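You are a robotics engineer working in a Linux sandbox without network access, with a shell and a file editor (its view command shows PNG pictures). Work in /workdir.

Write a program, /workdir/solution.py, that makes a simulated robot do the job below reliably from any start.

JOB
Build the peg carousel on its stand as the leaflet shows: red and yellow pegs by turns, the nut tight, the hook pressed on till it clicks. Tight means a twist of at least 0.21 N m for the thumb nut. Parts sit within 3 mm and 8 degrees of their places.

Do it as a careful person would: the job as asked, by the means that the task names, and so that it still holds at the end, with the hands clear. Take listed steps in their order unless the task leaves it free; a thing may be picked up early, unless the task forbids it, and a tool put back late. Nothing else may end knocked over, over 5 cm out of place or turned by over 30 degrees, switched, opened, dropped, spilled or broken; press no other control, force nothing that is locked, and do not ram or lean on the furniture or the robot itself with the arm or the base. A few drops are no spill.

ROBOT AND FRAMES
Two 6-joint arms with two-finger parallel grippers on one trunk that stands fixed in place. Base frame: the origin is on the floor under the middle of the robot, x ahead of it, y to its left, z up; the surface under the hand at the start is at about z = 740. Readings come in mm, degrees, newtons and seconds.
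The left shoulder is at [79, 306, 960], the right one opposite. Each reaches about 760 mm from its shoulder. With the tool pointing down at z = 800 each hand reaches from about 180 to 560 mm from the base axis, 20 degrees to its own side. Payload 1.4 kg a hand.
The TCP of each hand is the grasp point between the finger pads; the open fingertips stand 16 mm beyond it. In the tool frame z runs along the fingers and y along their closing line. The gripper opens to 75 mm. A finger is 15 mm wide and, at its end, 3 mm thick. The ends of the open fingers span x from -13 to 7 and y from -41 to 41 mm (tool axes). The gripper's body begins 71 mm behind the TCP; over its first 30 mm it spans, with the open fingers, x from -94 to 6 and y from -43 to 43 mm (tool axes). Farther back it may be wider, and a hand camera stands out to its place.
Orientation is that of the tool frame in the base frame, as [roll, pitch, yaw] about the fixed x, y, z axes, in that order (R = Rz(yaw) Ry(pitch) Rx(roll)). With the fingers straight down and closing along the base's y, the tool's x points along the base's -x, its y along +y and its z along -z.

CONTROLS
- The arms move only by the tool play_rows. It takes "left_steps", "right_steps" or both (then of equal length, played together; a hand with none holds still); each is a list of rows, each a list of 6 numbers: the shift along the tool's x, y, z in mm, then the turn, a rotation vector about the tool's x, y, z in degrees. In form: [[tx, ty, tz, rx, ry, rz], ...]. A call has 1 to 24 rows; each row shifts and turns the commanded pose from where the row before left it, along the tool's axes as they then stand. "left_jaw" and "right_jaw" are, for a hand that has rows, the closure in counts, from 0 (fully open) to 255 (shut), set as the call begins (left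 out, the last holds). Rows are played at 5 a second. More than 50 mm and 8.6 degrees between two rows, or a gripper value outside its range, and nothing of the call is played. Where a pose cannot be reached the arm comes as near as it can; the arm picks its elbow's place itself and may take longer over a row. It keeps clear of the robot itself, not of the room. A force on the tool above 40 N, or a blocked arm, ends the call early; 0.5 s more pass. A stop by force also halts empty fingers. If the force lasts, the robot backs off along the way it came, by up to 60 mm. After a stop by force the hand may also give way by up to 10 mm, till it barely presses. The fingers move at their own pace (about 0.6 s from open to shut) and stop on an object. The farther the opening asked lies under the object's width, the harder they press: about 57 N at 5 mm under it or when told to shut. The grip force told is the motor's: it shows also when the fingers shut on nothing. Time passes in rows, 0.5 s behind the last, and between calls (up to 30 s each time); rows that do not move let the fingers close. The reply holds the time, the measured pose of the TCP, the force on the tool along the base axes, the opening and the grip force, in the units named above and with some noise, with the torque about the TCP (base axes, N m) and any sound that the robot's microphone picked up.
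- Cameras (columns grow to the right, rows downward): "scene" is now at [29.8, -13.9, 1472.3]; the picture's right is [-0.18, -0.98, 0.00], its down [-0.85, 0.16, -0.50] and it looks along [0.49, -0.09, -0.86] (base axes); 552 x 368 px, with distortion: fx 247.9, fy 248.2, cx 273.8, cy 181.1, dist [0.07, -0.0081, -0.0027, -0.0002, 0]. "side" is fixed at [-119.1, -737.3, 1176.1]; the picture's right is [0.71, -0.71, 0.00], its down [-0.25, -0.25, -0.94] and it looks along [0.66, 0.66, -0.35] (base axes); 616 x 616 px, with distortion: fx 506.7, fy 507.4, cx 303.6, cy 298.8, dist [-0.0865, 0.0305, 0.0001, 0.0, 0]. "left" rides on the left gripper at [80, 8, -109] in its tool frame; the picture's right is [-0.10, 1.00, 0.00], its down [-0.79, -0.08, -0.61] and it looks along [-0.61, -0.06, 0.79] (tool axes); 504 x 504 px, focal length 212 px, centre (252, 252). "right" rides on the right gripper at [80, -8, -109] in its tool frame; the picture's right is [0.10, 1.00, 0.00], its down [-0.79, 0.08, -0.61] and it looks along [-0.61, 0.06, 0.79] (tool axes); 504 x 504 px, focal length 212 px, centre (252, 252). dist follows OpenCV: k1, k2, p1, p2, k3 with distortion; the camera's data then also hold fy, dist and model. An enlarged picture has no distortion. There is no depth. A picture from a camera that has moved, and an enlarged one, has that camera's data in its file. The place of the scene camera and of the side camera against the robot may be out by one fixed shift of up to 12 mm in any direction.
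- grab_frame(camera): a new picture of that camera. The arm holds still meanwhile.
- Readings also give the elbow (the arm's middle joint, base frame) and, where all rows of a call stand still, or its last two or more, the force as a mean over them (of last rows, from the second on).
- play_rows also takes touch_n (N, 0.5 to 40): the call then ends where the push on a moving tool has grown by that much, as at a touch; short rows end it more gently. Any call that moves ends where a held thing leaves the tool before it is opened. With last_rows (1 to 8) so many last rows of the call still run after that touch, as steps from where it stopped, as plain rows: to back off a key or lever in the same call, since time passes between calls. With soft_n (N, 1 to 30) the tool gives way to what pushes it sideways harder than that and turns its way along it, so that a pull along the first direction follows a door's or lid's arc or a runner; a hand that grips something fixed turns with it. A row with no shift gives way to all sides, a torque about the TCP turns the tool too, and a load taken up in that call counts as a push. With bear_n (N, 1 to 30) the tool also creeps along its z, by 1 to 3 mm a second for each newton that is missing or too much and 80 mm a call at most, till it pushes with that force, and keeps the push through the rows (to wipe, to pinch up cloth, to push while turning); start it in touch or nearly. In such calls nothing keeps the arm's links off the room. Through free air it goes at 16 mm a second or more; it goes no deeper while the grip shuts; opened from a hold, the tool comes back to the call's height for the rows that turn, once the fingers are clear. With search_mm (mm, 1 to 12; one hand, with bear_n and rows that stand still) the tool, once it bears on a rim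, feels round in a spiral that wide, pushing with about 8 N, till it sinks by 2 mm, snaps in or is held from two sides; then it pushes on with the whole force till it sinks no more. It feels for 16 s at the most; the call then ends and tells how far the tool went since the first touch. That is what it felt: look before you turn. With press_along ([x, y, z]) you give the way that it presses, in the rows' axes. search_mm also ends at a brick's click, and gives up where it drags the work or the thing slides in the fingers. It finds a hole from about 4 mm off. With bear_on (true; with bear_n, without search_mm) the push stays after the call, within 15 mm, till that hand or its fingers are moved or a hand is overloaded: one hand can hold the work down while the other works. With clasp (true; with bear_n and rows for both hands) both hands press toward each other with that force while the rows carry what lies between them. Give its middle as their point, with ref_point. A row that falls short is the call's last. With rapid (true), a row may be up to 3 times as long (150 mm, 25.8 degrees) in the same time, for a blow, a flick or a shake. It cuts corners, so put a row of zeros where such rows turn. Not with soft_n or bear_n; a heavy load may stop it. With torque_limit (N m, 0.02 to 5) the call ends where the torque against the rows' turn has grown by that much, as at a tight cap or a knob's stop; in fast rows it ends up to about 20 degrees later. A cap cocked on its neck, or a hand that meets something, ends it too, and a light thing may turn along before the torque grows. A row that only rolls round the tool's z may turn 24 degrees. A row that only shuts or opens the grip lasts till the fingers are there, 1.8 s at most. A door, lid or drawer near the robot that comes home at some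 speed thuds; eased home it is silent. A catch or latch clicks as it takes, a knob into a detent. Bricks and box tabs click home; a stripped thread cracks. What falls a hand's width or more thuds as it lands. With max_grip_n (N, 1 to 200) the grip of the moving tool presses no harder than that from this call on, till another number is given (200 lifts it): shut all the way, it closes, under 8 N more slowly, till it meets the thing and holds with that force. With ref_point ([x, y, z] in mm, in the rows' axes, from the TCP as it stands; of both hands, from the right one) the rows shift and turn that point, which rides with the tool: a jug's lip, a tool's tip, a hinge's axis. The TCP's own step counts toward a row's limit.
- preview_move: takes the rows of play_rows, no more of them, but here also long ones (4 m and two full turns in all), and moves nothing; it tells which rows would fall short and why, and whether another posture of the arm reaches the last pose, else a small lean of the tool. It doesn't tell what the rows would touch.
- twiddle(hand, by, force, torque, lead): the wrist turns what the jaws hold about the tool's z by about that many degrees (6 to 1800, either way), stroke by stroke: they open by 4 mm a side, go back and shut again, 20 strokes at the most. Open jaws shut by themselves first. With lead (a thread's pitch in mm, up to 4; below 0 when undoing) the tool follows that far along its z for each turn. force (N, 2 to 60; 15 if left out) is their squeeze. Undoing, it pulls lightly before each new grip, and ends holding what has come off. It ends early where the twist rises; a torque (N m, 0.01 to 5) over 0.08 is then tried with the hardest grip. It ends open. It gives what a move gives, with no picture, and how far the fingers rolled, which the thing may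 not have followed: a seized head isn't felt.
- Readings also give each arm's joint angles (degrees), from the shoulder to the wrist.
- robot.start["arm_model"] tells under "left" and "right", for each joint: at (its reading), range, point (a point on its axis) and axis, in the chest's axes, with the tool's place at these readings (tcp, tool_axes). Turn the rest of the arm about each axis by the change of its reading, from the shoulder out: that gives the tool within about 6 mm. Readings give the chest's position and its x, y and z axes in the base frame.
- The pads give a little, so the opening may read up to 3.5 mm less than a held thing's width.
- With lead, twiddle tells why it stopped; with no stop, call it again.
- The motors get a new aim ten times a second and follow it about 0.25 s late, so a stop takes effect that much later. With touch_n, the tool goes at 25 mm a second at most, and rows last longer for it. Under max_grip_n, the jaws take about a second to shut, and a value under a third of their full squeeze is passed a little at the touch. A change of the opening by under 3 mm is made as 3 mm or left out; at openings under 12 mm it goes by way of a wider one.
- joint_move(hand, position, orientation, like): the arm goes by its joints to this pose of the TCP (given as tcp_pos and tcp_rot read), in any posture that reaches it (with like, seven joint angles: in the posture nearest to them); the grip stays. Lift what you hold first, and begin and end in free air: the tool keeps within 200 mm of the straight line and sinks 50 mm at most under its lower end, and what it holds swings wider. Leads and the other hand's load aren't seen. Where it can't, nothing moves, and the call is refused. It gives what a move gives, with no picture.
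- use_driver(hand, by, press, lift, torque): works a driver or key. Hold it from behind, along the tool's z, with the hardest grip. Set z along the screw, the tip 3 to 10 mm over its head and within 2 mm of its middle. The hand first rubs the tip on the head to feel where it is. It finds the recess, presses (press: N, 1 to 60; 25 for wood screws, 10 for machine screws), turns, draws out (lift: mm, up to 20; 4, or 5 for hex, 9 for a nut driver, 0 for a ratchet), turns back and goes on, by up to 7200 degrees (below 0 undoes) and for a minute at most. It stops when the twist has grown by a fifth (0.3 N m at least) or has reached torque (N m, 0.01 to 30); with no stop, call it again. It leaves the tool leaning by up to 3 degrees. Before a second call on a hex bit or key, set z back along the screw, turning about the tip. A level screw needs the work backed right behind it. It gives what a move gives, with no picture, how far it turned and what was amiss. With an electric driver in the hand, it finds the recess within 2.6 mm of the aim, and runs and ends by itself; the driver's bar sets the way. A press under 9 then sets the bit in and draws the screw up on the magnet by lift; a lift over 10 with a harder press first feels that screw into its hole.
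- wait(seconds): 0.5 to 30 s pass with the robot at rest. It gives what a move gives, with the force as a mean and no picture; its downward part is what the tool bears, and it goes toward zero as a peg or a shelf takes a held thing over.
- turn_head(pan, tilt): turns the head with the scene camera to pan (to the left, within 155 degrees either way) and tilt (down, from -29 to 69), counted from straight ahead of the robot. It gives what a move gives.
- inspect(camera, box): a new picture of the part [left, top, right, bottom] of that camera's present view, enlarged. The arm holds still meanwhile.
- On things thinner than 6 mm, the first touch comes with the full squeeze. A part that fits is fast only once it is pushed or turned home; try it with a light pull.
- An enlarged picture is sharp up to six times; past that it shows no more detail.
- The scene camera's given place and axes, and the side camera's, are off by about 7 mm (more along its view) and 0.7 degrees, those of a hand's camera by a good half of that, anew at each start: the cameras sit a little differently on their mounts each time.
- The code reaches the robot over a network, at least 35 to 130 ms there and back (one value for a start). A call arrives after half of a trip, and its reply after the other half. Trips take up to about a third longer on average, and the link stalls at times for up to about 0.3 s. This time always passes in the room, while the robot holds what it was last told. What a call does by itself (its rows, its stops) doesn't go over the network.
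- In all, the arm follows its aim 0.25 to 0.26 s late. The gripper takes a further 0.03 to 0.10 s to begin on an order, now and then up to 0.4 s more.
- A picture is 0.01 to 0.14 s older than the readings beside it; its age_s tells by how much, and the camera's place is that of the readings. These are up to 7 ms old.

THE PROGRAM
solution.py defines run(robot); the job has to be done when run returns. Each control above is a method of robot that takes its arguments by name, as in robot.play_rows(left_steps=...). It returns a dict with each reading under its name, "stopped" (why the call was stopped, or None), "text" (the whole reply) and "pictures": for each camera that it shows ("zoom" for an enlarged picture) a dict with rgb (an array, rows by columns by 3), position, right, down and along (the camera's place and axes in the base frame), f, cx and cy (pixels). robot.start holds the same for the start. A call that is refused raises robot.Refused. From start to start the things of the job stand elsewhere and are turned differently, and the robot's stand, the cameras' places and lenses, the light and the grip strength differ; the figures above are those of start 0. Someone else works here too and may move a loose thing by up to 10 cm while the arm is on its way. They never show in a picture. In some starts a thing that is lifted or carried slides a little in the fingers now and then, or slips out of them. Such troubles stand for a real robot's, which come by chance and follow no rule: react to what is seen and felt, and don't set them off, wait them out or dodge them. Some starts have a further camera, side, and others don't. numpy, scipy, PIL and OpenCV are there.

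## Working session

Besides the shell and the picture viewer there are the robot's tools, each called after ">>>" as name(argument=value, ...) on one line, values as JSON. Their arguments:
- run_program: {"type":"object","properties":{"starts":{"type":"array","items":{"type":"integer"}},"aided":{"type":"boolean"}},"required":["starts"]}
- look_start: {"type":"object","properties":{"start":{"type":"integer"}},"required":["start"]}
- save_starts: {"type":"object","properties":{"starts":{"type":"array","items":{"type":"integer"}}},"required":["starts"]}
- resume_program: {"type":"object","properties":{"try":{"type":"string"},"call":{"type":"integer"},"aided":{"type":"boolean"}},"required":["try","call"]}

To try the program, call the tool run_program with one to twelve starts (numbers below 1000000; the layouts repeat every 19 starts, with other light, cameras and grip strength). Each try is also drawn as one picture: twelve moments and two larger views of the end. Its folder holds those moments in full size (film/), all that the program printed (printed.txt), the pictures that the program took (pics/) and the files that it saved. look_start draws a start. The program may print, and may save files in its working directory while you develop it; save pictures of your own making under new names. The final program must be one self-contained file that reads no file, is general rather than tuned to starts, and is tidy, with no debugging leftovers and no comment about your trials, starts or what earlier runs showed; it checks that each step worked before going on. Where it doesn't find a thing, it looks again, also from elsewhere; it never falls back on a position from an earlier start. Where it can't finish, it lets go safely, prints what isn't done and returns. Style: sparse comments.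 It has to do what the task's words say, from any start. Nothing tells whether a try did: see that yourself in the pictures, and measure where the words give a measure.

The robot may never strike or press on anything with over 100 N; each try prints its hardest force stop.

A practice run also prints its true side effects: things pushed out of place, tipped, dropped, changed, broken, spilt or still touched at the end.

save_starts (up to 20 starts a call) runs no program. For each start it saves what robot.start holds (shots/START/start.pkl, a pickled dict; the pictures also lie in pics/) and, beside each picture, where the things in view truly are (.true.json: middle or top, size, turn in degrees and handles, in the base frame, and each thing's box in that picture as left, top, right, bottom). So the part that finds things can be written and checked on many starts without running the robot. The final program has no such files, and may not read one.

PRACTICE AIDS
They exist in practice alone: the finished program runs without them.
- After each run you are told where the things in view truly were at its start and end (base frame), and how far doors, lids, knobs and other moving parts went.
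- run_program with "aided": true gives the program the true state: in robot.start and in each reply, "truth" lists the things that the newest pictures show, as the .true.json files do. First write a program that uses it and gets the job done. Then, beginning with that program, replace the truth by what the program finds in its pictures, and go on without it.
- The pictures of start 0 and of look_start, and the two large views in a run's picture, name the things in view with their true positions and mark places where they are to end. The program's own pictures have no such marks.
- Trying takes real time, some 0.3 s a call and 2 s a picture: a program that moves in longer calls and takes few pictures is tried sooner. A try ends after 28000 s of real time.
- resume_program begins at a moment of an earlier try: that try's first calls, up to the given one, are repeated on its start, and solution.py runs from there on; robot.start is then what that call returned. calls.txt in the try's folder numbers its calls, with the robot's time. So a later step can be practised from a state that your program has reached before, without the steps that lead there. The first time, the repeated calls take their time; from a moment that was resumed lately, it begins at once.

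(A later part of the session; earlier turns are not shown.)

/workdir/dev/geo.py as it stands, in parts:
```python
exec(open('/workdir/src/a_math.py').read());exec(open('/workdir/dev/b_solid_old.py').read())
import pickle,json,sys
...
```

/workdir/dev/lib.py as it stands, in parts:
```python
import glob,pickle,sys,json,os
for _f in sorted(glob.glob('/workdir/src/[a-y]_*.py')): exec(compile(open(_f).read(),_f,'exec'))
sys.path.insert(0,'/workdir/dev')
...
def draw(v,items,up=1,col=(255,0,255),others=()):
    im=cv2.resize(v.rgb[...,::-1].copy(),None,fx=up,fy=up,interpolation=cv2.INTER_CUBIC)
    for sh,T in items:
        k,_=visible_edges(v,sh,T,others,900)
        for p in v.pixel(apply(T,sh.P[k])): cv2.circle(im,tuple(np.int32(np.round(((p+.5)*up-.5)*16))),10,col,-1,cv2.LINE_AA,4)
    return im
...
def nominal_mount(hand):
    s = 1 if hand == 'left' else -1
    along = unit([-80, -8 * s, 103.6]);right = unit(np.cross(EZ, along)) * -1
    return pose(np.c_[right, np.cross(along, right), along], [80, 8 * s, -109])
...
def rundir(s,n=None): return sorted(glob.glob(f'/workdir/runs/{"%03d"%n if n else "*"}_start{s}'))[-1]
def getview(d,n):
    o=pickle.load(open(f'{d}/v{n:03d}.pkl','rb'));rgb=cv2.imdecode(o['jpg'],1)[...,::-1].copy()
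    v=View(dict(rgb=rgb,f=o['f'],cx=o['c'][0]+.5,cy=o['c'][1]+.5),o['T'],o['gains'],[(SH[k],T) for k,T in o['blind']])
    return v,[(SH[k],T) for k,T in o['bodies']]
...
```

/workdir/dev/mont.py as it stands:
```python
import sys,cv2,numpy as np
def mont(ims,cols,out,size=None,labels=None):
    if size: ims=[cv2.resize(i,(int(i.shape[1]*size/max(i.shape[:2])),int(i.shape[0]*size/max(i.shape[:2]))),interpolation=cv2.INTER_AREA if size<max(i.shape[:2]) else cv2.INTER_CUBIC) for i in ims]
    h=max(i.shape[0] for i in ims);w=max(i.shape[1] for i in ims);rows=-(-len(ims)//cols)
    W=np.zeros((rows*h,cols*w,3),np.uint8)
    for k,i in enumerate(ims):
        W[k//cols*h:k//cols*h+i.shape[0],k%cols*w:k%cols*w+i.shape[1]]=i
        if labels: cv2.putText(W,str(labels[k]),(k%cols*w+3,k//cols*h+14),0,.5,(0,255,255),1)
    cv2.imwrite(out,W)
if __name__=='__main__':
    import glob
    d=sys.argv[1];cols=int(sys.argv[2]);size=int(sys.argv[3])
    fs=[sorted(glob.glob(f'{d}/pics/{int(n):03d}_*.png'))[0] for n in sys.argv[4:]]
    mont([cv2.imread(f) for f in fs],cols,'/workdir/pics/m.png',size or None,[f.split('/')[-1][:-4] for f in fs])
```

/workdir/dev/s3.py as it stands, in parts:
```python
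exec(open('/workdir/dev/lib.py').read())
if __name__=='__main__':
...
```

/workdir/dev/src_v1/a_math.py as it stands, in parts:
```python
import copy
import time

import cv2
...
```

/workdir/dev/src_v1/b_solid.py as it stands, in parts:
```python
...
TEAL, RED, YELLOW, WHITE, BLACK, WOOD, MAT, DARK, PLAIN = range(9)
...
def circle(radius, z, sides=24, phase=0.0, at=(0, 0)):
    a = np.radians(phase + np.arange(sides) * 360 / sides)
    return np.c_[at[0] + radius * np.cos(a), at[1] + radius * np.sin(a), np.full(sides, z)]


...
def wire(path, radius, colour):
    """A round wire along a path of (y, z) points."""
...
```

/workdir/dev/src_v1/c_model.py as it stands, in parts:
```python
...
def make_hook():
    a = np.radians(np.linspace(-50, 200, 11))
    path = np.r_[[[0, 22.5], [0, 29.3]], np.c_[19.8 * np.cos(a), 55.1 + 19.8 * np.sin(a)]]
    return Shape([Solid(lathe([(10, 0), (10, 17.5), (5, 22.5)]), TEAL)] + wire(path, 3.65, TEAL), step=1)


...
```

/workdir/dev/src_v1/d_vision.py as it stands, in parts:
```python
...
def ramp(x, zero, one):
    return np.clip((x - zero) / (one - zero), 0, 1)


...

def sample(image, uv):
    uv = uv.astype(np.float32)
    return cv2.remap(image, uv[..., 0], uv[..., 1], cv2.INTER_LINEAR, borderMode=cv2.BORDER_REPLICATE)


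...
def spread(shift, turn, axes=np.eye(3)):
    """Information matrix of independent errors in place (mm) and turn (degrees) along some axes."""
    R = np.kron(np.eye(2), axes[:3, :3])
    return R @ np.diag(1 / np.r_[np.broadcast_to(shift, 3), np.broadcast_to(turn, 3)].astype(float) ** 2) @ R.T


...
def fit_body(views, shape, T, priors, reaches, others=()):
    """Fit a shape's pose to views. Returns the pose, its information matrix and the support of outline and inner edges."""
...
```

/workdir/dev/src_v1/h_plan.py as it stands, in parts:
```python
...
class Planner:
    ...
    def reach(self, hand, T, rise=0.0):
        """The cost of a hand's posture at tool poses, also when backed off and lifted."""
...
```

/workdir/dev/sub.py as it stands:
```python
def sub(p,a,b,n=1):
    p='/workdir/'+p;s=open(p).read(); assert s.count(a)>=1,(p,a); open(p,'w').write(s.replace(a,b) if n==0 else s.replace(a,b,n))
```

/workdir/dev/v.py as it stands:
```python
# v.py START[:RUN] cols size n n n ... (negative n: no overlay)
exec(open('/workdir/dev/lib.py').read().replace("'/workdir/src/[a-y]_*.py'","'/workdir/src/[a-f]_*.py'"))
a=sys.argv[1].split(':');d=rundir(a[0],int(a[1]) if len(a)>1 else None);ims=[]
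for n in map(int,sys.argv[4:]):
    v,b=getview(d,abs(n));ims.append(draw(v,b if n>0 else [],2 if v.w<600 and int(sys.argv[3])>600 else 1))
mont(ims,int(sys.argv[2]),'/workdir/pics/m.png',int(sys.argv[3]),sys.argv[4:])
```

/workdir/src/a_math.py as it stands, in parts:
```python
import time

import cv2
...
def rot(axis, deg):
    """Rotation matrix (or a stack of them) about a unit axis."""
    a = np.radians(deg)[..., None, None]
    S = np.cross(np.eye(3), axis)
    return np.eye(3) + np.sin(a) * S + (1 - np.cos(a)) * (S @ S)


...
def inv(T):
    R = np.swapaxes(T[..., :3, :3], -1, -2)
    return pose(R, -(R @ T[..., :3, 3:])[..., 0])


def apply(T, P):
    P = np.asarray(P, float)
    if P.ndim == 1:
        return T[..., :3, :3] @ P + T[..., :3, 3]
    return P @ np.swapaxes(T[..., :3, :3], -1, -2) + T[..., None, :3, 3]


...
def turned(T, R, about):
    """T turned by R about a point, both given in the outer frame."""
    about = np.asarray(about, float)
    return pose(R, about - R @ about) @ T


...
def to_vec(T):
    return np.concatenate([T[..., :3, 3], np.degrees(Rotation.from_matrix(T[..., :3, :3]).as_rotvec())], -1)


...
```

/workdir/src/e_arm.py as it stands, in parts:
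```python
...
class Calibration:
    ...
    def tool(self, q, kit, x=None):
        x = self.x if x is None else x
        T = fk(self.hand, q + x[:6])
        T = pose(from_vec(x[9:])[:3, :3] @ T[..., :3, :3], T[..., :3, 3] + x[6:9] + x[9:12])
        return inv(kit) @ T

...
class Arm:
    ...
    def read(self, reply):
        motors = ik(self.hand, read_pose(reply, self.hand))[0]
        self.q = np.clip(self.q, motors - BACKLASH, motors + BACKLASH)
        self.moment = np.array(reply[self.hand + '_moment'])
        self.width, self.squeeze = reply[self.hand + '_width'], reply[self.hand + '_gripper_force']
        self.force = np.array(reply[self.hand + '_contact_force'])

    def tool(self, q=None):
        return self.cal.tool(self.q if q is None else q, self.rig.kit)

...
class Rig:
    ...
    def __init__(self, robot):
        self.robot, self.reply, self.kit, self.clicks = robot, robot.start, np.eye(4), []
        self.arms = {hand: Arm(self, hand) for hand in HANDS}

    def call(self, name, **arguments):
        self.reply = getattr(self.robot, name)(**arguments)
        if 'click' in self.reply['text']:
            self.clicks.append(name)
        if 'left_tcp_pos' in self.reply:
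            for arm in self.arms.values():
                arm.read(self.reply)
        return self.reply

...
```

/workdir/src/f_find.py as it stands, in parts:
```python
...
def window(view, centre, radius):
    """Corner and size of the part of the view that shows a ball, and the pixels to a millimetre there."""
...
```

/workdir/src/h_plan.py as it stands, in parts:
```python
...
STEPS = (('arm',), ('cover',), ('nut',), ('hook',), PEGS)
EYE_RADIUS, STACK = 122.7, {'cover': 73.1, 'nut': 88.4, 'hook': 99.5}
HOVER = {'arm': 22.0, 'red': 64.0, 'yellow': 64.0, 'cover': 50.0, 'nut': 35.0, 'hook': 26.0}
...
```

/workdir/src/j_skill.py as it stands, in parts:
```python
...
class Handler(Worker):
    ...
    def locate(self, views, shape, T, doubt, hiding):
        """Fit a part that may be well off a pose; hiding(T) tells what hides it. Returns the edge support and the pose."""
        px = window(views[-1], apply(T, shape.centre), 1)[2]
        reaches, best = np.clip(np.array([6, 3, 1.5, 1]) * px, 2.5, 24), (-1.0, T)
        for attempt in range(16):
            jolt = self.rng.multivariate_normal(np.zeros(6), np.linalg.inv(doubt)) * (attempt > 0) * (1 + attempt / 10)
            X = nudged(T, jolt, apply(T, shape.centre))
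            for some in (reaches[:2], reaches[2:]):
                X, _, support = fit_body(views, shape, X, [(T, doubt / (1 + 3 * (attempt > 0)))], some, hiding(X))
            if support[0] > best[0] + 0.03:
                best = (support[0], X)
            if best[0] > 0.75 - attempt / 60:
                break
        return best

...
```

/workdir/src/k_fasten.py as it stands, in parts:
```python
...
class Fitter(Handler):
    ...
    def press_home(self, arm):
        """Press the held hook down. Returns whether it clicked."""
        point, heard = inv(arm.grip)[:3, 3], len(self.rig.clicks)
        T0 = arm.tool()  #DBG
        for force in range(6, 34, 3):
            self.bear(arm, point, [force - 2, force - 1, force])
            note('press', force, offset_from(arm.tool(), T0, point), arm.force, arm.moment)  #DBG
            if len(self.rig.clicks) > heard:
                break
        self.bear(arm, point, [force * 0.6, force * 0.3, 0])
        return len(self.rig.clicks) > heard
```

```bash
cd /workdir; for s in 0 2 3; do echo == $s; grep -A100 'STATE' runs/021_start$s/out.txt | grep -v -E 'travel|look' | cut -c1-170; done
```

```text
== 0
35 73s STATE 35 real 106 
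35 73s plan hook [  21. -200.   39.]  right fit 1.0 cpu 0.2 
40 83s examine hook mean 0.73 sup 0.88 [-0.5   0.13  0.19  0.39 -0.31 -0.09]  [v011]
47 90s refit hook [0.73 0.08] [ 0.59 -0.57  0.3   0.52  0.53  0.3 ]  [v012]
48 92s grip width 19.2 of 20.0 [-0.96  0.08 -0.39 -0.54 -0.28 -0.45] 
50 94s held hook ['0.69'] [-0.28 -0.01 -0.05 -0.45  0.74 -0.48]  [v013]
50 94s plan hook held  right fit 0.2 cpu 0.1 
53 99s held hook ['0.90'] [-0.49 -0.13  0.73 -0.27 -0.23  0.22]  [v015]
53 99s hub [ 0.27 -0.09  0.    0.01  0.   -0.06] [0.91 0.6 ] 
62 108s enter ('hook', 0) left 0.7 [-0.24 -0.14 -0.7  -0.01  0.1  -0.02] [ 0.8   0.47  3.28  0.08  0.07 -0.05] [6.  3.1 1. ] 
63 109s down [ 1.25  0.3   1.04  0.08 -0.15 -0.1 ] [1.3 2.2 4.6] 
64 110s press 6 [-1.33 -0.59 -2.56 -0.14  0.27  0.06] [2.5 0.5 7.4] [-0.04  0.05  0.  ] 
65 111s press 9 [-2.02 -1.15 -4.06 -0.3   0.48  0.02] [ 0.2  0.8 10.5] [-0.02  0.02 -0.02] 
66 112s press 12 [-3.5  -1.72 -6.97 -0.39  0.71  0.02] [-1.6 -1.5 13. ] [ 0.04 -0.05  0.02] 
67 114s !! play_rows None ['heard: snap'] 
67 114s press 15 [-3.87 -1.93 -4.91 -0.43  0.77  0.01] [-3.2 -1.5 19.4] [ 0.04 -0.14 -0.03] 
68 115s press 18 [-4.02 -2.   -4.59 -0.46  0.83  0.01] [-2.5 -1.5 19.7] [-0.01 -0.09  0.01] 
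69 116s press 21 [-5.9  -3.09 -6.9  -0.7   1.16  0.03] [ 1.7  1.1 22.8] [ 0.04 -0.06  0.05] 
70 117s press 24 [ -7.61  -3.92 -12.52  -0.98   1.75   0.01] [-1.6  0.6 24.4] [ 0.16 -0.31 -0.03] 
71 118s press 27 [ -7.96  -3.95 -13.41  -0.97   1.78   0.05] [-0.8  0.8 29. ] [ 0.17 -0.23 -0.04] 
72 119s press 30 [ -8.25  -4.06 -13.73  -1.     1.83   0.08] [ 2.8  1.1 32.5] [ 0.09 -0.25 -0.06] 
73 120s press 33 [ -8.98  -4.34 -14.59  -1.07   2.03   0.08] [-1.8 -0.7 34.2] [ 0.21 -0.33 -0.01] 
78 126s sits ('hook', 0) [ 0.87  0.26  1.68  0.12 -0.01  0.4 ] [0.83 0.04] 
78 126s STATE 78 real 221 
78 126s STATE 78 real 221 
78 126s STATE 78 real 221 
78 126s STATE 78 real 221 
== 2
35 72s STATE 35 real 111 
35 72s plan hook [  -5. -222.   11.]  right stop 3.5 cpu 0.6 
40 85s examine hook mean 0.91 sup 0.97 [ 1.33 -1.18 -1.44  2.57 -4.47  2.74]  [v012]
45 91s refit hook [0.91 0.06] [-0.29  0.29  0.27 -0.13 -0.23  0.  ]  [v013]
47 92s grip width 6.2 of 7.6 [-0.96 -0.96 -1.24 -0.06  0.5  -0.16] 
49 94s held hook ['0.86'] [-0.34  0.52 -0.42  0.36  0.14  0.92]  [v014]
49 94s plan hook held  right pass 2.1 cpu 0.6 
51 101s held hook ['0.88'] [-0.18 -0.11  0.81  0.1  -0.57  0.65]  [v016]
56 110s offer 0.84 [-3.95  1.49  0.49  0.07  0.73  1.8 ]  [v018]
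60 113s offer 0.80 [-0.35 -0.33  0.09  0.08  0.12 -0.2 ]  [v019]
63 117s grip width 19.5 of 20.0 [-0.29  0.08  0.71 -0.3   0.01 -0.04] 
68 128s held hook ['0.80'] [ 0.08 -0.25  0.33 -0.18  1.62 -1.73]  [v020]
68 128s plan hook held  left fit 0.4 cpu 0.1 
71 132s held hook ['0.34'] [-2.84  0.16  1.04  0.04 -3.85 -0.41]  [v022]
71 132s hub [ 0.1  -0.07  0.   -0.   -0.    0.12] [0.72 0.78] 
78 140s enter ('hook', 0) left 0.8 [-0.25  0.3  -0.78  0.16  0.18  0.1 ] [ 1.94 -1.8  11.6  -0.79 -1.03 -0.1 ] [-0.6  0.5  3.5] 
81 141s held hook ['0.40'] [-3.01  0.96  3.53  0.42 -7.51  0.44]  [v024]
81 141s hub [ 0.55 -0.12 -0.    0.   -0.    0.23] [0.6  0.76] 
84 146s enter ('hook', 0) left 0.8 [ 0.31 -0.09  0.42 -0.11 -0.23 -0.04] [ 2.67 -1.29 10.56 -0.51 -1.    0.16] [ 1.8 -0.5  3. ] 
87 147s held hook ['0.41'] [-0.27 -0.01  0.42  0.12 -0.52  0.04]  [v026]
87 147s hub [-0.21 -0.21 -0.   -0.   -0.   -0.02] [0.71 0.77] 
91 152s enter ('hook', 0) left 0.7 [ 0.27 -0.06  0.22 -0.07 -0.04  0.07] [ 3.44 -2.08 12.14 -0.74 -1.07  0.08] [-0.4  0.2  3.4] 
94 154s held hook ['0.42'] [-0.12 -0.01  0.22  0.07 -0.1   0.02]  [v028]
94 154s hub [-0.34 -0.11 -0.   -0.   -0.    0.18] [0.68 0.71] 
96 157s enter ('hook', 0) left 0.9 [ 0.27  0.36  0.37  0.07 -0.07  0.09] [ 3.11 -1.94 13.09 -0.66 -1.03  0.01] [0.5 0.8 2.5] 
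99 158s held hook ['0.43'] [-0.37  0.24  1.24 -0.03 -0.9   0.16]  [v030]
99 158s hub [-0.38 -0.1  -0.   -0.    0.    0.07] [0.71 0.72] 
101 162s enter ('hook', 0) left 0.5 [-0.16  0.2   0.29  0.2  -0.12 -0.02] [ 3.76 -1.6  12.52 -0.68 -1.11  0.07] [ 1.1 -0.7  3.1] 
104 163s held hook ['0.45'] [-0.16  0.05  0.29  0.   -0.15  0.04]  [v032]
104 163s hub [-0.48 -0.2  -0.    0.   -0.    0.1 ] [0.65 0.7 ] 
107 167s enter ('hook', 0) left 1.0 [ 0.01 -0.4   0.27  0.07  0.06 -0.07] [ 2.86 -1.96 12.75 -0.75 -1.21  0.02] [-0.1 -0.3  2.8] 
110 168s held hook ['0.46'] [-0.04 -0.06  0.03  0.04  0.08 -0.07]  [v034]
110 168s hub [-0.31 -0.32 -0.    0.   -0.    0.13] [0.7  0.68] 
113 172s enter ('hook', 0) left 0.6 [ 0.24 -0.03 -0.11 -0.08 -0.15  0.1 ] [ 2.95 -1.69 12.4  -0.7  -1.08  0.14] [-2.3  1.7  3.3] 
116 174s held hook ['0.44'] [-0.09 -0.01  0.14  0.02 -0.03 -0.  ]  [v036]
116 174s hub [-0.31 -0.19 -0.    0.    0.    0.25] [0.69 0.68] 
120 179s enter ('hook', 0) left 0.4 [ 0.14  0.09  0.25 -0.01 -0.03  0.1 ] [ 3.77 -2.39 13.17 -0.85 -1.26  0.08] [ 1.1 -0.2  1.8] 
121 180s Traceback (most recent call last):
  File "solution.py", line 2526, in run
    w.move(hook, w.plan(hook))
    ~~~~~~^^^^^^^^^^^^^^^^^^^^
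  File "solution.py", line 2319, in move
    return self.fit(arm, *self.seats(part)[leg.target], leg.detail)
           ~~~~~~~~^^^^^^^^^^^^^^^^^^^^^^^^^^^^^^^^^^^^^^^^^^^^^^^^
  File "solution.py", line 2186, in fit
    high = self.insert(arm, place, seat, drop)
  File "solution.py", line 2181, in insert
    raise Trouble(f'a {kind} does not go in')
<run_path>.Trouble: a hook does not go in
 
== 3
35 70s STATE 35 real 94 
35 70s plan hook [   9. -134.    7.]  right pass 3.5 cpu 1.1 
39 82s examine hook mean 0.92 sup 0.98 [-0.19 -0.82  1.24  0.54  0.45  0.29]  [v011]
45 88s refit hook [0.92 0.1 ] [-0.66  0.2   0.18 -0.55 -0.06 -0.04]  [v012]
46 90s grip width 45.4 of 46.0 [ 0.84  0.61 -1.1   0.78  0.1  -0.05] 
48 91s held hook ['0.93'] [-0.28  0.16  0.24 -0.1  -0.12 -0.27]  [v013]
48 91s plan hook held  right pass 2.2 cpu 0.5 
51 100s held hook ['0.89'] [-0.28 -0.25  0.67 -0.07 -0.31  0.2 ]  [v015]
57 112s offer 0.89 [ 1.26 -2.44 -0.5   0.62 -0.24  0.82]  [v017]
61 116s offer 0.91 [ 0.36  0.27  0.01 -0.33  0.3   0.54]  [v018]
64 120s grip width 6.4 of 7.3 [ 1.49  1.19 -0.09  0.08 -0.14 -0.07] 
69 129s held hook ['0.89'] [ 0.35 -0.11  0.45 -1.2   0.3   0.49]  [v019]
69 129s plan hook held  left fit 0.2 cpu 0.1 
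73 136s held hook ['0.91'] [ 0.4  -0.25 -0.62  0.07 -0.21  0.63]  [v021]
73 136s hub [ 0.37 -0.09  0.   -0.   -0.   -0.04] [0.93 0.75] 
80 143s enter ('hook', 0) left 0.7 [ 0.06  0.28 -0.4   0.03 -0.03  0.04] [-0.38 -0.58  4.6  -0.17  0.   -0.13] [ 0.2 -0.3  1.9] 
81 144s down [ 1.33 -0.13  0.25 -0.08 -0.27  0.17] [ 2.  -0.9  5.1] 
82 145s press 6 [-1.85  1.01 -2.38  0.24  0.39 -0.07] [ 2.1 -1.3  7.7] [-0.01  0.05 -0.02] 
83 146s press 9 [-2.75  1.66 -4.49  0.44  0.66 -0.09] [ 1.4 -1.4 10.7] [0.03 0.02 0.02] 
84 147s press 12 [-4.03  2.55 -6.44  0.66  0.97 -0.12] [ 1.9 -0.5 12.6] [0.05 0.02 0.02] 
85 149s press 15 [-5.26  3.35 -8.64  0.79  1.17 -0.12] [ 1.1 -0.5 17.6] [0.07 0.01 0.01] 
86 150s press 18 [ -6.72   4.34 -11.19   1.01   1.47  -0.14] [-1.   0.2 18.7] [ 0.01 -0.13 -0.01] 
87 151s !! play_rows None ['heard: snap'] 
87 151s press 21 [ -6.22   4.87 -10.63   1.11   1.33  -0.1 ] [-1.4  0.4 22.6] [ 0.07 -0.01 -0.06] 
88 152s press 24 [ -7.37   5.61 -14.58   1.4    1.78  -0.1 ] [-0.4  0.4 24.5] [ 0.   -0.14  0.02] 
89 153s press 27 [ -7.53   5.72 -15.53   1.4    1.79  -0.1 ] [ 0.2  0.  29.2] [ 0.07 -0.07 -0.01] 
90 154s press 30 [ -8.16   6.13 -16.41   1.48   1.91  -0.1 ] [-0.6 -0.2 30.8] [ 0.03 -0.14  0.01] 
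91 156s !! play_rows stopped in row 3 (left hand): the arm was blocked; the commanded pose is now the measured one [] 
91 156s press 33 [ 3.12 -1.79  0.1  -0.48 -0.86  0.05] [0.3 0.4 2.1] [-0.06 -0.04 -0.03] 
96 161s sits ('hook', 0) [ 0.85 -0.46  1.1  -0.39 -0.44 -0.14] [0.73 0.05] 
96 161s STATE 96 real 266 
96 161s STATE 96 real 266 
96 161s STATE 96 real 266 
96 161s STATE 96 real 266 
```

```bash
cd /workdir; for s in 11 12 15 17; do echo == $s; grep -A100 -m1 'STATE' runs/021_start$s/out.txt | grep -v -E 'travel|look' | cut -c1-170; done;  cat /tmp/p4?.txt | grep -E '^(8|10|12|13|14|15|16|17|18) '
```

```text
== 11
39 70s STATE 39 real 100 
39 70s drag yellow 0.7 ('right', array([ 0.33, -0.33, -0.88]), array([-29.56,  12.25,   0.  ])) 
44 88s examine yellow mean 0.71 sup 0.91 [ 0.47 -0.61 -1.32  2.65  4.71 -0.86]  [v011]
52 99s dragged [-3.53 -0.87 -4.04  0.03  0.75 -0.04] [ 1.1  0.7 -1. ] 
57 103s examine yellow mean 0.74 sup 0.99 [ 28.59 -11.88   0.33  -1.64  -0.87   7.8 ]  [v013]
57 103s STATE 57 real 147 
57 103s drag yellow 1.1 ('right', array([ 0.33, -0.33, -0.88]), array([-29.56,  12.25,   0.  ])) 
60 108s examine yellow mean 0.72 sup 0.98 [ 0.12  0.32 -1.71  0.29  1.49  0.13]  [v015]
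68 119s dragged [-3.81 -0.52 -5.74  0.46  1.04 -0.04] [ 1.8  1.2 -2. ] 
73 123s examine yellow mean 0.92 sup 0.83 [ 4.12 -5.51  1.84 -2.15 -8.33 38.64]  [v017]
== 12
37 73s STATE 37 real 107 
37 73s drag cover 2.9 ('right', array([ 0.83, -0.22, -0.52]), array([ -49.75, -120.1 ,    0.  ])) 
42 86s examine cover mean 0.96 sup 0.85 [ 4.52  8.    3.81  0.01 -0.99  1.09]  [v012]
42 86s STATE 42 real 120 
42 86s drag cover 2.9 ('right', array([ 0.76, -0.2 , -0.62]), array([-45.,   0.,   0.])) 
45 89s examine cover mean 0.97 sup 0.83 [ 0.11 -0.44 -0.02 -0.23  0.01  0.3 ]  [v014]
51 99s dragged [ 2.35 -0.78  1.8  -0.07 -0.69 -0.15] [5.1 0.2 1.3] 
56 103s examine cover mean 0.86 sup 0.67 [ 1.24 -0.14 -0.82 -0.09  0.05 -0.72]  [v016]
== 15
34 71s STATE 34 real 102 
34 71s drag arm 4.6 ('left', array([ 0.65,  0.17, -0.74]), array([ 31.82, -31.82,   0.  ])) 
39 90s examine arm mean 0.82 sup 0.80 [ 0.06  0.55  0.34 -0.84  0.92  0.43]  [v011]
48 103s dragged [-10.67  11.74  -6.9    1.24   2.11   1.6 ] [-6.3 -0.2  3.9] 
53 107s examine arm mean 0.58 sup 0.19 [ 18.85 -18.72  -3.3   38.12 -87.37  -8.41]  [v013]
53 107s Traceback (most recent call last):
  File "solution.py", line 2519, in run
    w.drag(part, *way)
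    ~~~~~~^^^^^^^^^^^^
  File "solution.py", line 2114, in drag
    self.examine(arm, part)
    ~~~~~~~~~~~~^^^^^^^^^^^
  File "solution.py", line 1962, in examine
    raise Trouble(f'a {part.kind} is not where it was')
<run_path>.Trouble: a arm is not where it was
 
== 17
38 71s STATE 38 real 104 
38 71s drag red 3.8 ('left', array([ 0.24,  0.  , -0.97]), array([ 0., 90.,  0.])) 
43 89s examine red mean 0.82 sup 0.88 [-0.3   1.04 -0.15  0.12  2.96  1.78]  [v011]
53 105s dragged [-8.55  3.26 -8.29  0.52  2.2   0.12] [ 1.  -1.6 -1.4] 
58 109s examine red mean -0.98 sup 0.00 [ 0.1  -0.74 -1.34  0.    0.01  0.04]  [v013]
58 109s Traceback (most recent call last):
  File "solution.py", line 2519, in run
    w.drag(part, *way)
    ~~~~~~^^^^^^^^^^^^
  File "solution.py", line 2114, in drag
    self.examine(arm, part)
    ~~~~~~~~~~~~^^^^^^^^^^^
  File "solution.py", line 1962, in examine
    raise Trouble(f'a {part.kind} is not where it was')
<run_path>.Trouble: a red is not where it was
 
8 82s  |armL1.8S |armR0.2F |armR1.0F |armL2.0S |armR0.3F |armL2.4S |armR0.5F |armL4.9?S |armL2.6S |armR1.0F |armL5.2?S |armR1.1F |covR1.7F |nutR1.2F |hooR1.7F |yelR0.1F7 |yelR1.8F3 |redR0.3F5 |redR0.8F9 |yelR3.5S |yelR1.0F11 |redR7.8S |redR4.0PF1
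10 65s  |armL0.4F |armL0.9F |armL2.3S |armR0.3F |armR1.1F |armL3.3S |armR1.2F |armL4.8?S |armR1.4F |covR0.7F |nutR1.3F |hooR5.3PF |redR0.5F5 |yelR0.4F7 |yelR2.0S |yelL0.7F3 |yelR2.1F11 |redR0.9F9 |redR3.6S |redL1.6F1
12 86s  |nutR5.8S |armL1.9F |armL0.6F |armL1.0F |armL2.9PF |armL1.5F |armL6.0?S |armR2.7F |DRAGcover |covR1.8F |nutR1.8F |hooR3.7PF |yelR0.2F7 |yelR2.5S |yelL0.8F3 |yelR2.9PPF11 |redR0.9F9 |redR1.0F5 |redR3.3S |redL3.2S |redL1.3F1
14 62s  |armR0.8F |armL2.8PF |armL1.9F |armL3.5S |armR1.6F |armL5.0?S |armR0.8F |armL6.4?PPF |covR1.4F |hooR8.1S |nutR1.9F |hooR2.9PF |yelR2.8PPF7 |redR0.5F5 |yelR2.1F3 |redR1.1F9 |yelR4.1S |yelR1.4F11 |redR4.2S |redR2.9S |redL1.4F1
16 31s  |armL1.8F |armL0.7F |armL1.3F |armL2.7PF |armL4.0PF |armL5.6? TROUBLE no way on with a arm
18 54s  |armL0.3F |armR0.7F |armL1.5F |armL3.2S |armR0.5F |armL4.5PF |armL8.1?PF |covR0.6F |nutR1.2F |hooR0.5F |yelR0.5F7 |redR0.4F5 |yelR2.0S |yelL0.9F3 |redR0.5F9 |redR3.4S |redR2.7S |redL1.2F1 |yelR3.1S |yelR1.0F11
13 44s  |nutR5.4S |armL0.3F |armL0.9F |armL0.9F |armL0.9F |armL2.4F |armL5.0?S |armL0.5F |covR0.8F |nutL1.4F |hooR4.0PF |yelR0.2F7 |yelL0.4F3 |redR0.5F9 |redR2.3F5 |yelR3.4S |yelR1.2F11 |redR12.3S |redR3.7PF1
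15 58s  |armL0.2F |armL0.3F |armL0.4F |armL1.2F |armL3.0S |armL0.5F |DRAGarm |armL6.1?PPF |DRAGcover |covR1.3F |nutR4.8S |nutR5.8S |nutL1.2F |hooL5.4S |hooL0.8F |yelR0.9F7 |yelL0.5F3 |yelL2.8S |yelL3.3S |yelL2.9S |yelR1.3F11 |redR0.6F9 |redL1.1F5 |redL1.6F1
17 86s  |armL0.1F |armL0.2F |armL0.2F |armL0.4F |armL1.3F |armL1.0F |covR2.3F |nutL0.5F |hooL5.6PF |redL0.3F5 |redR0.4F9 |yelL1.4F3 |yelL0.9F7 |yelL3.0F11 |DRAGred |redL6.3PPF1
```

```bash
cd /workdir; python3 dev/v.py 2 3 520 20 21 22 -22 24 36
```

```text
(no output)
```

View /workdir/pics/m.png

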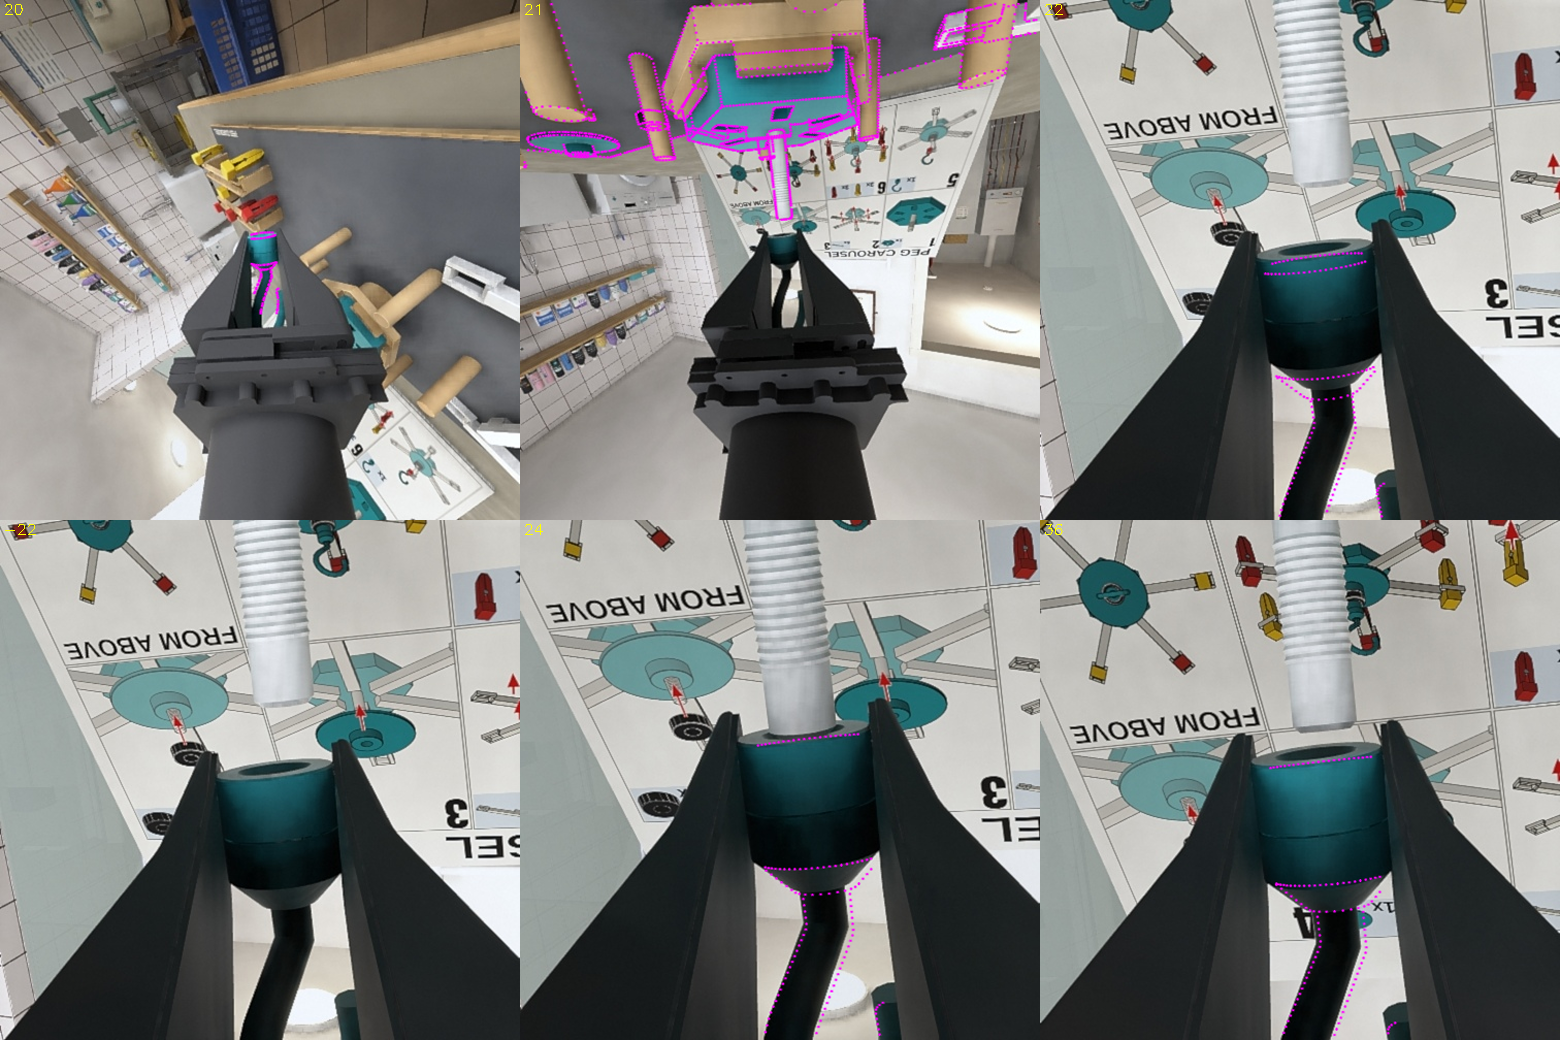

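```bash
cd /workdir; cat > dev/v2.py <<'EOF'
# v2.py cols size START[:RUN]/n ...
exec(open('/workdir/dev/lib.py').read().replace("'/workdir/src/[a-y]_*.py'","'/workdir/src/[a-f]_*.py'"))
ims=[]
for a in sys.argv[3:]:
    s,n=a.split('/');s=s.split(':');n=int(n);v,b=getview(rundir(s[0],int(s[1]) if len(s)>1 else None),abs(n));ims.append(draw(v,b if n>0 else [],2 if v.w<600 and int(sys.argv[2])>600 else 1))
mont(ims,int(sys.argv[1]),'/workdir/pics/m.png',int(sys.argv[2]),sys.argv[3:])
EOF
python3 dev/v2.py 4 390 11/-10 11/11 11/13 11/17 15/-10 15/11 15/-12 15/13 17/-10 17/11 17/-12 17/13
```

```text
(no output)
```

View /workdir/pics/m.png

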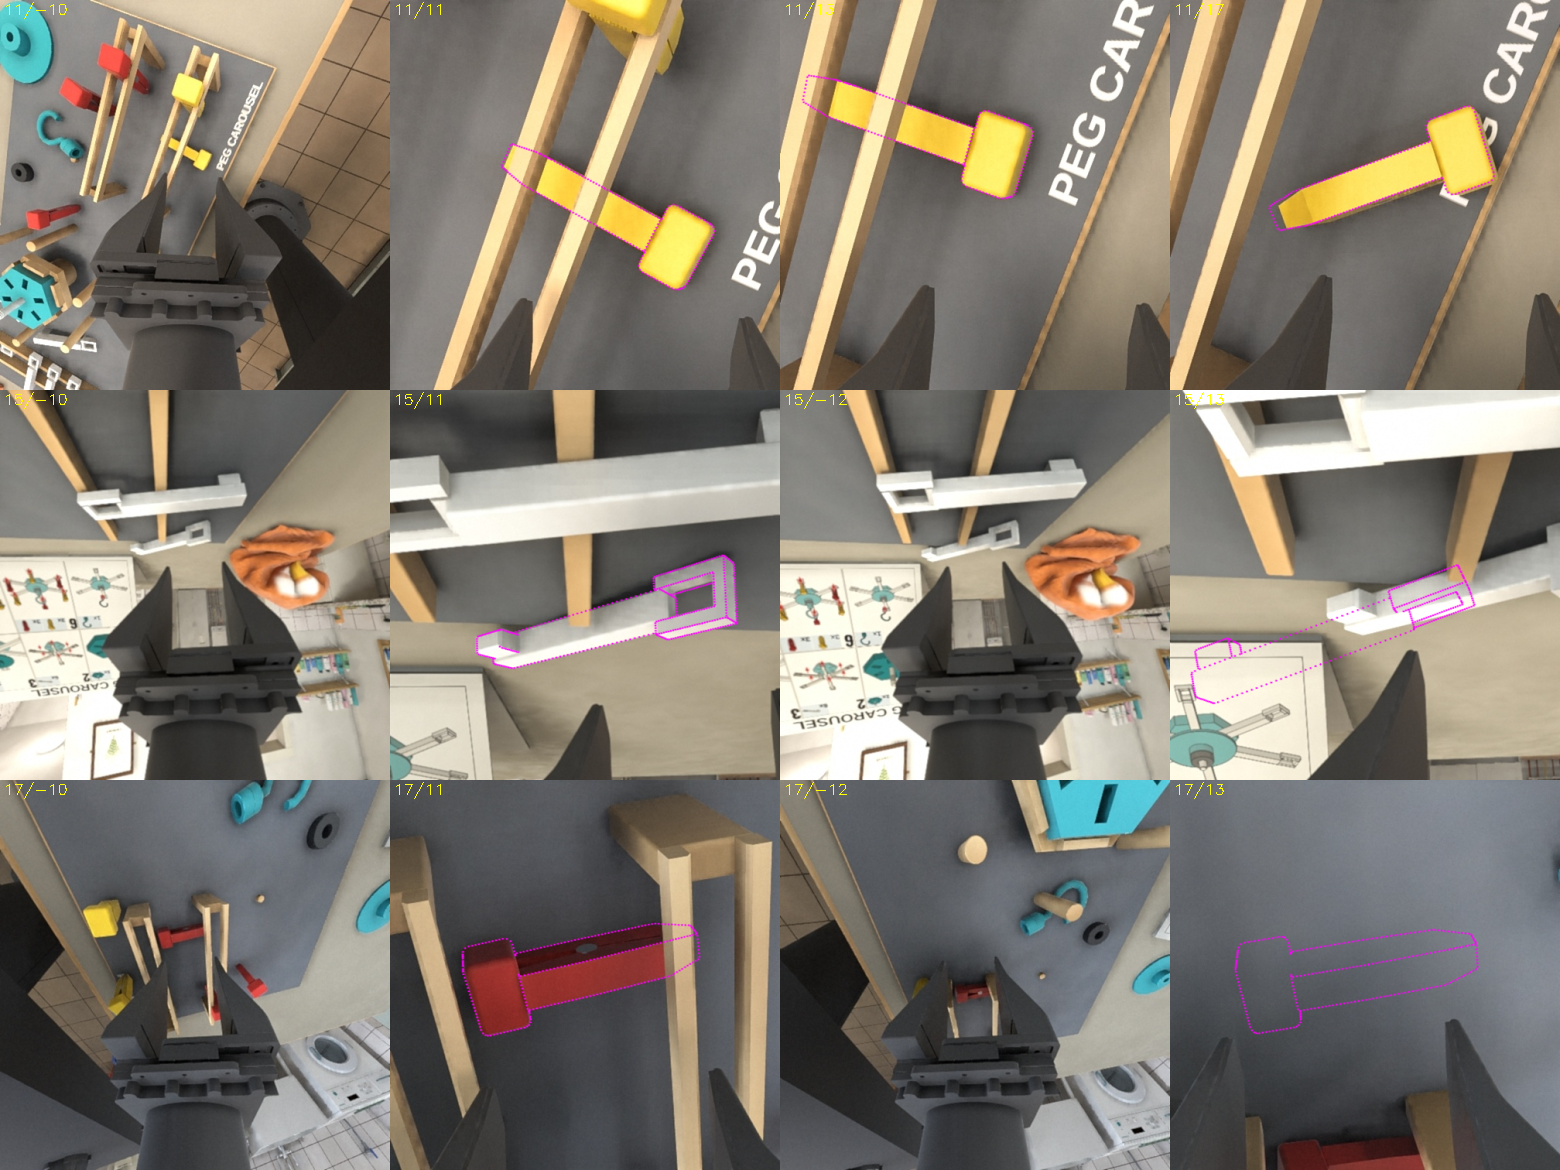

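```bash
cd /workdir; cat > /tmp/ed.py <<'EOF'
exec(open('/workdir/dev/sub.py').read())
sub('src/a_math.py',"import time\n","import copy\nimport time  #DBG\n")
sub('src/d_vision.py','''

def sample(image, uv):''','''
    def shaded(self, colour):
        """This view with a material's test relaxed for faces that the light doesn't reach."""
        share, view = self.share(colour), copy.copy(self)
        _, s, v, _ = self.maps['hsv']
        shade = 0.5 * ramp(s, 0.3, 0.2) * ramp(v, 45, 70) if colour == WHITE else 0.8 * ramp(v, 55, 35)
        view.maps = {**self.maps, colour: np.maximum(share, shade).astype(np.float32)}
        return view


def sample(image, uv):''')
sub('src/j_skill.py',"""        px = window(views[-1], apply(T, shape.centre), 1)[2]
        reaches, best""","""        views = [view.shaded(shape.solids[0].colour) for view in views]
        px = window(views[-1], apply(T, shape.centre), 1)[2]
        reaches, best""")
sub('src/c_model.py',"+ wire(path, 3.65, TEAL), step=1)","+ wire(path, 3.65, TEAL),\n                 [(circle(5.4, 0)[::-1], PLAIN)], step=1)")
sub('src/h_plan.py',"'hook': 99.5","'hook': 101.3")
sub('src/e_arm.py',"""        if 'click' in self.reply['text']:
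            self.clicks.append(name)
""","""        self.clicks += any(line.startswith('heard') and ('snap' in line or 'click' in line)
                           for line in self.reply['text'].splitlines())
""")
sub('src/e_arm.py',"np.eye(4), []","np.eye(4), 0")
sub('src/k_fasten.py',"len(self.rig.clicks)","self.rig.clicks",0)
EOF
python3 /tmp/ed.py; cat > dev/t2.py <<'EOF'
exec(open('/workdir/dev/lib.py').read())
class H(Handler):
    def __init__(s): s.rng=np.random.default_rng(1)
h=H();ims=[]
d=rundir(2,21)
for n in (22,24,36):
    v,b=getview(d,n);w,_=getview(d,n-1);sh,T=b[0];tool=v.T@inv(nominal_mount('left'))
    sup,X=h.locate([w,v],sh,T,spread([2.5, 1.0, 2.5], [1.5, 6, 1.5], tool),lambda _:())
    print(n,sup,to_vec(inv(tool)@X@inv(T)@tool),to_vec(inv(tool)@X));ims.append(draw(v,[(sh,X)]))
mont(ims,3,'/workdir/pics/m.png',520,['a','b','c'])
EOF
python3 dev/t2.py
```

```text
22 0.5501886088961067 [ 0.03  0.06  3.32 -0.1  -4.15 -0.05] [  -0.56    1.67   20.58 -116.8   -64.66   67.45]
24 0.5861810446583872 [-1.04 -0.77  1.29 -0.38  0.38 -0.65] [  -1.      1.77   21.37 -115.99  -64.56   68.33]
36 0.6339783343994319 [-0.93 -1.11  0.76 -0.28  0.7  -0.92] [  -2.17    1.58   23.25 -116.84  -65.2    66.89]
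```

View /workdir/pics/m.png

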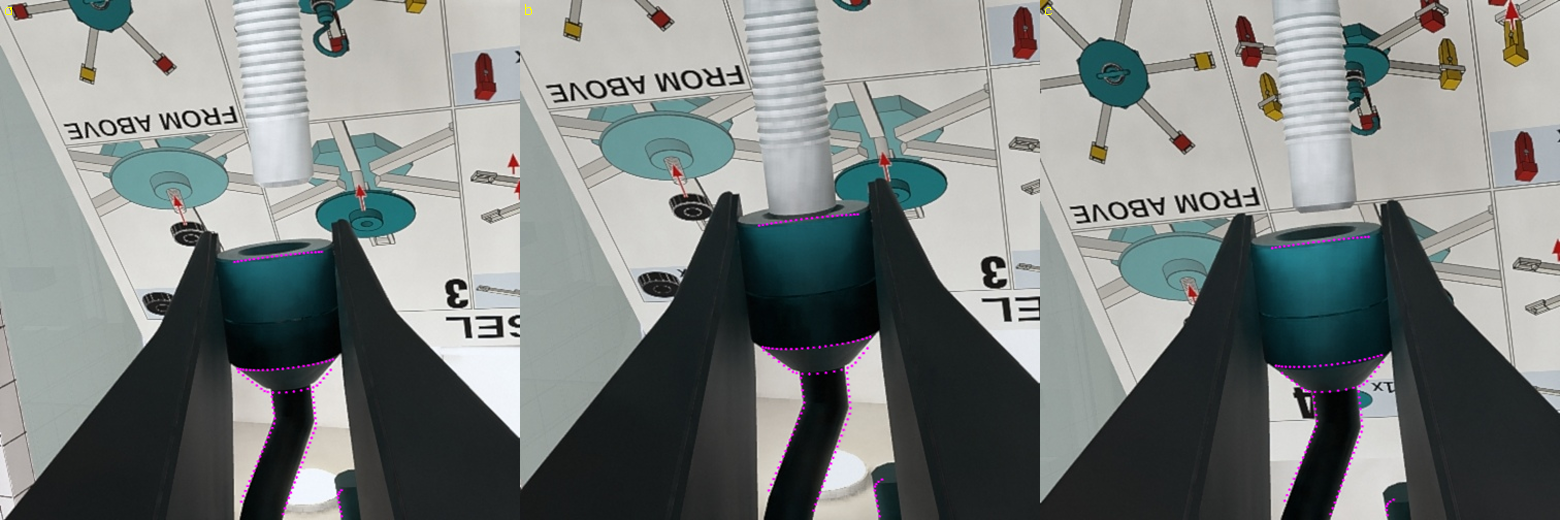

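```bash
cd /workdir; cat > dev/t2.py <<'EOF'
exec(open('/workdir/dev/lib.py').read())
ims=[]
d=rundir(2,21)
for n in (19,20,22,36):
    v,b=getview(d,n);sh,T=b[0];tool=v.T@inv(nominal_mount('left'));V=[v.shaded(TEAL)]
    if n>20: V=[getview(d,n-1)[0].shaded(TEAL)]+V
    px=window(v,apply(T,sh.centre),1)[2];R=np.clip(np.array([6, 3, 1.5, 1]) * px, 2.5, 24);res=[]
    for a in range(-30,31,6):
        X=turned(T,rot(tool[:3,1],a),apply(T,[0,0,9]))
        X,_,s=fit_body(V,sh,X,[(X,spread([4, 1.0, 4], [1.5, 5, 1.5], tool))],R,b[1:])
        res.append((s.sum(),s[0],a,X))
    print(n,' '.join('%d:%.2f/%.2f(%.0f)'%(r[2],r[1],r[0]-r[1],np.degrees(np.arctan2(*(inv(tool)@r[3])[[0,2],2]))) for r in res))
    X=max(res,key=lambda r:r[0])[3];ims.append(draw(v,[(sh,X)]));print(apply(inv(tool)@X,[0,0,9]))
mont(ims,4,'/workdir/pics/m.png',450,['a','b','c','d'])
EOF
python3 dev/t2.py
```

```text
19 -30:0.30/0.01(-142) -24:0.49/0.00(-134) -18:0.54/0.00(-128) -12:0.54/0.00(-124) -6:0.80/0.15(-113) 0:0.79/0.18(-112) 6:0.78/0.18(-112) 12:0.60/0.07(-108) 18:0.52/0.02(-98) 24:0.48/0.03(-90) 30:0.41/0.02(-84)
[-5.13  0.96 33.7 ]
20 -30:0.50/0.05(-141) -24:0.64/0.01(-134) -18:0.75/0.00(-128) -12:0.79/0.00(-122) -6:0.83/0.13(-117) 0:0.82/0.41(-111) 6:0.77/0.42(-107) 12:0.66/0.26(-100) 18:0.59/0.15(-93) 24:0.49/0.11(-88) 30:0.42/0.18(-81)
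[-4.38  1.69 12.92]
22 -30:0.31/0.03(-144) -24:0.37/0.03(-138) -18:0.42/0.04(-131) -12:0.46/0.05(-126) -6:0.50/0.09(-120) 0:0.56/0.09(-118) 6:0.54/0.20(-111) 12:0.46/0.13(-103) 18:0.41/0.16(-97) 24:0.38/0.10(-93) 30:0.31/0.15(-84)
[-7.25  1.93 15.99]
36 -30:0.36/0.02(-149) -24:0.43/0.02(-143) -18:0.48/0.03(-137) -12:0.52/0.01(-131) -6:0.53/0.01(-125) 0:0.60/0.02(-120) 6:0.61/0.20(-116) 12:0.55/0.13(-108) 18:0.55/0.15(-102) 24:0.50/0.13(-97) 30:0.44/0.13(-90)
[-10.43   1.92  19.41]
```

```bash
cd /workdir; cat > dev/t2.py <<'EOF'
exec(open('/workdir/dev/lib.py').read())
ims=[]
d=rundir(2,21)
v0,b=getview(d,20);sh,T0=b[0];M=inv(v0.T)@T0
for n in (22,36):
    v,b=getview(d,n);T=v.T@M;tool=v.T@inv(nominal_mount('left'));V=[getview(d,n-1)[0].shaded(TEAL),v.shaded(TEAL)]
    px=window(v,apply(T,sh.centre),1)[2];R=np.clip(np.array([6, 3, 1.5, 1]) * px, 2.5, 24)
    ims.append(draw(v,[(sh,T)]))
    for r in (R,R[1:],R[2:]):
        X,_,s=fit_body(V,sh,T,[(T,spread([2.5, 1.0, 2.5], [1.5, 6, 1.5], tool))],r)
        print(n,r,s,apply(inv(tool)@X,[0,0,9]),np.degrees(np.arctan2(*(inv(tool)@X)[[0,2],2])),[fit_body([w],sh,X,[(X,spread(.01,.01))],[2.5])[2] for w in V])
    ims.append(draw(v,[(sh,X)]))
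mont(ims,4,'/workdir/pics/m.png',450,['a','b','c','d'])
EOF
python3 dev/t2.py
```

```text
22 [24.   16.39  8.19  5.46] [0.53 0.24] [-5.67  2.09 13.95] -113.20748863151488 [array([0.61, 0.28]), array([0.46, 0.22])]
22 [16.39  8.19  5.46] [0.53 0.24] [-5.68  2.08 13.96] -113.23466412992748 [array([0.62, 0.27]), array([0.46, 0.22])]
22 [8.19 5.46] [0.51 0.23] [-5.67  2.01 13.94] -113.22927254656632 [array([0.63, 0.27]), array([0.45, 0.22])]
36 [24.   18.46  9.23  6.15] [0.61 0.24] [-5.44  1.92 13.72] -113.60955747063528 [array([0.74, 0.26]), array([0.5 , 0.23])]
36 [18.46  9.23  6.15] [0.61 0.24] [-5.43  1.93 13.71] -113.6197926772267 [array([0.74, 0.26]), array([0.49, 0.23])]
36 [9.23 6.15] [0.61 0.23] [-5.41  1.95 13.73] -113.77529061124625 [array([0.75, 0.25]), array([0.48, 0.25])]
```

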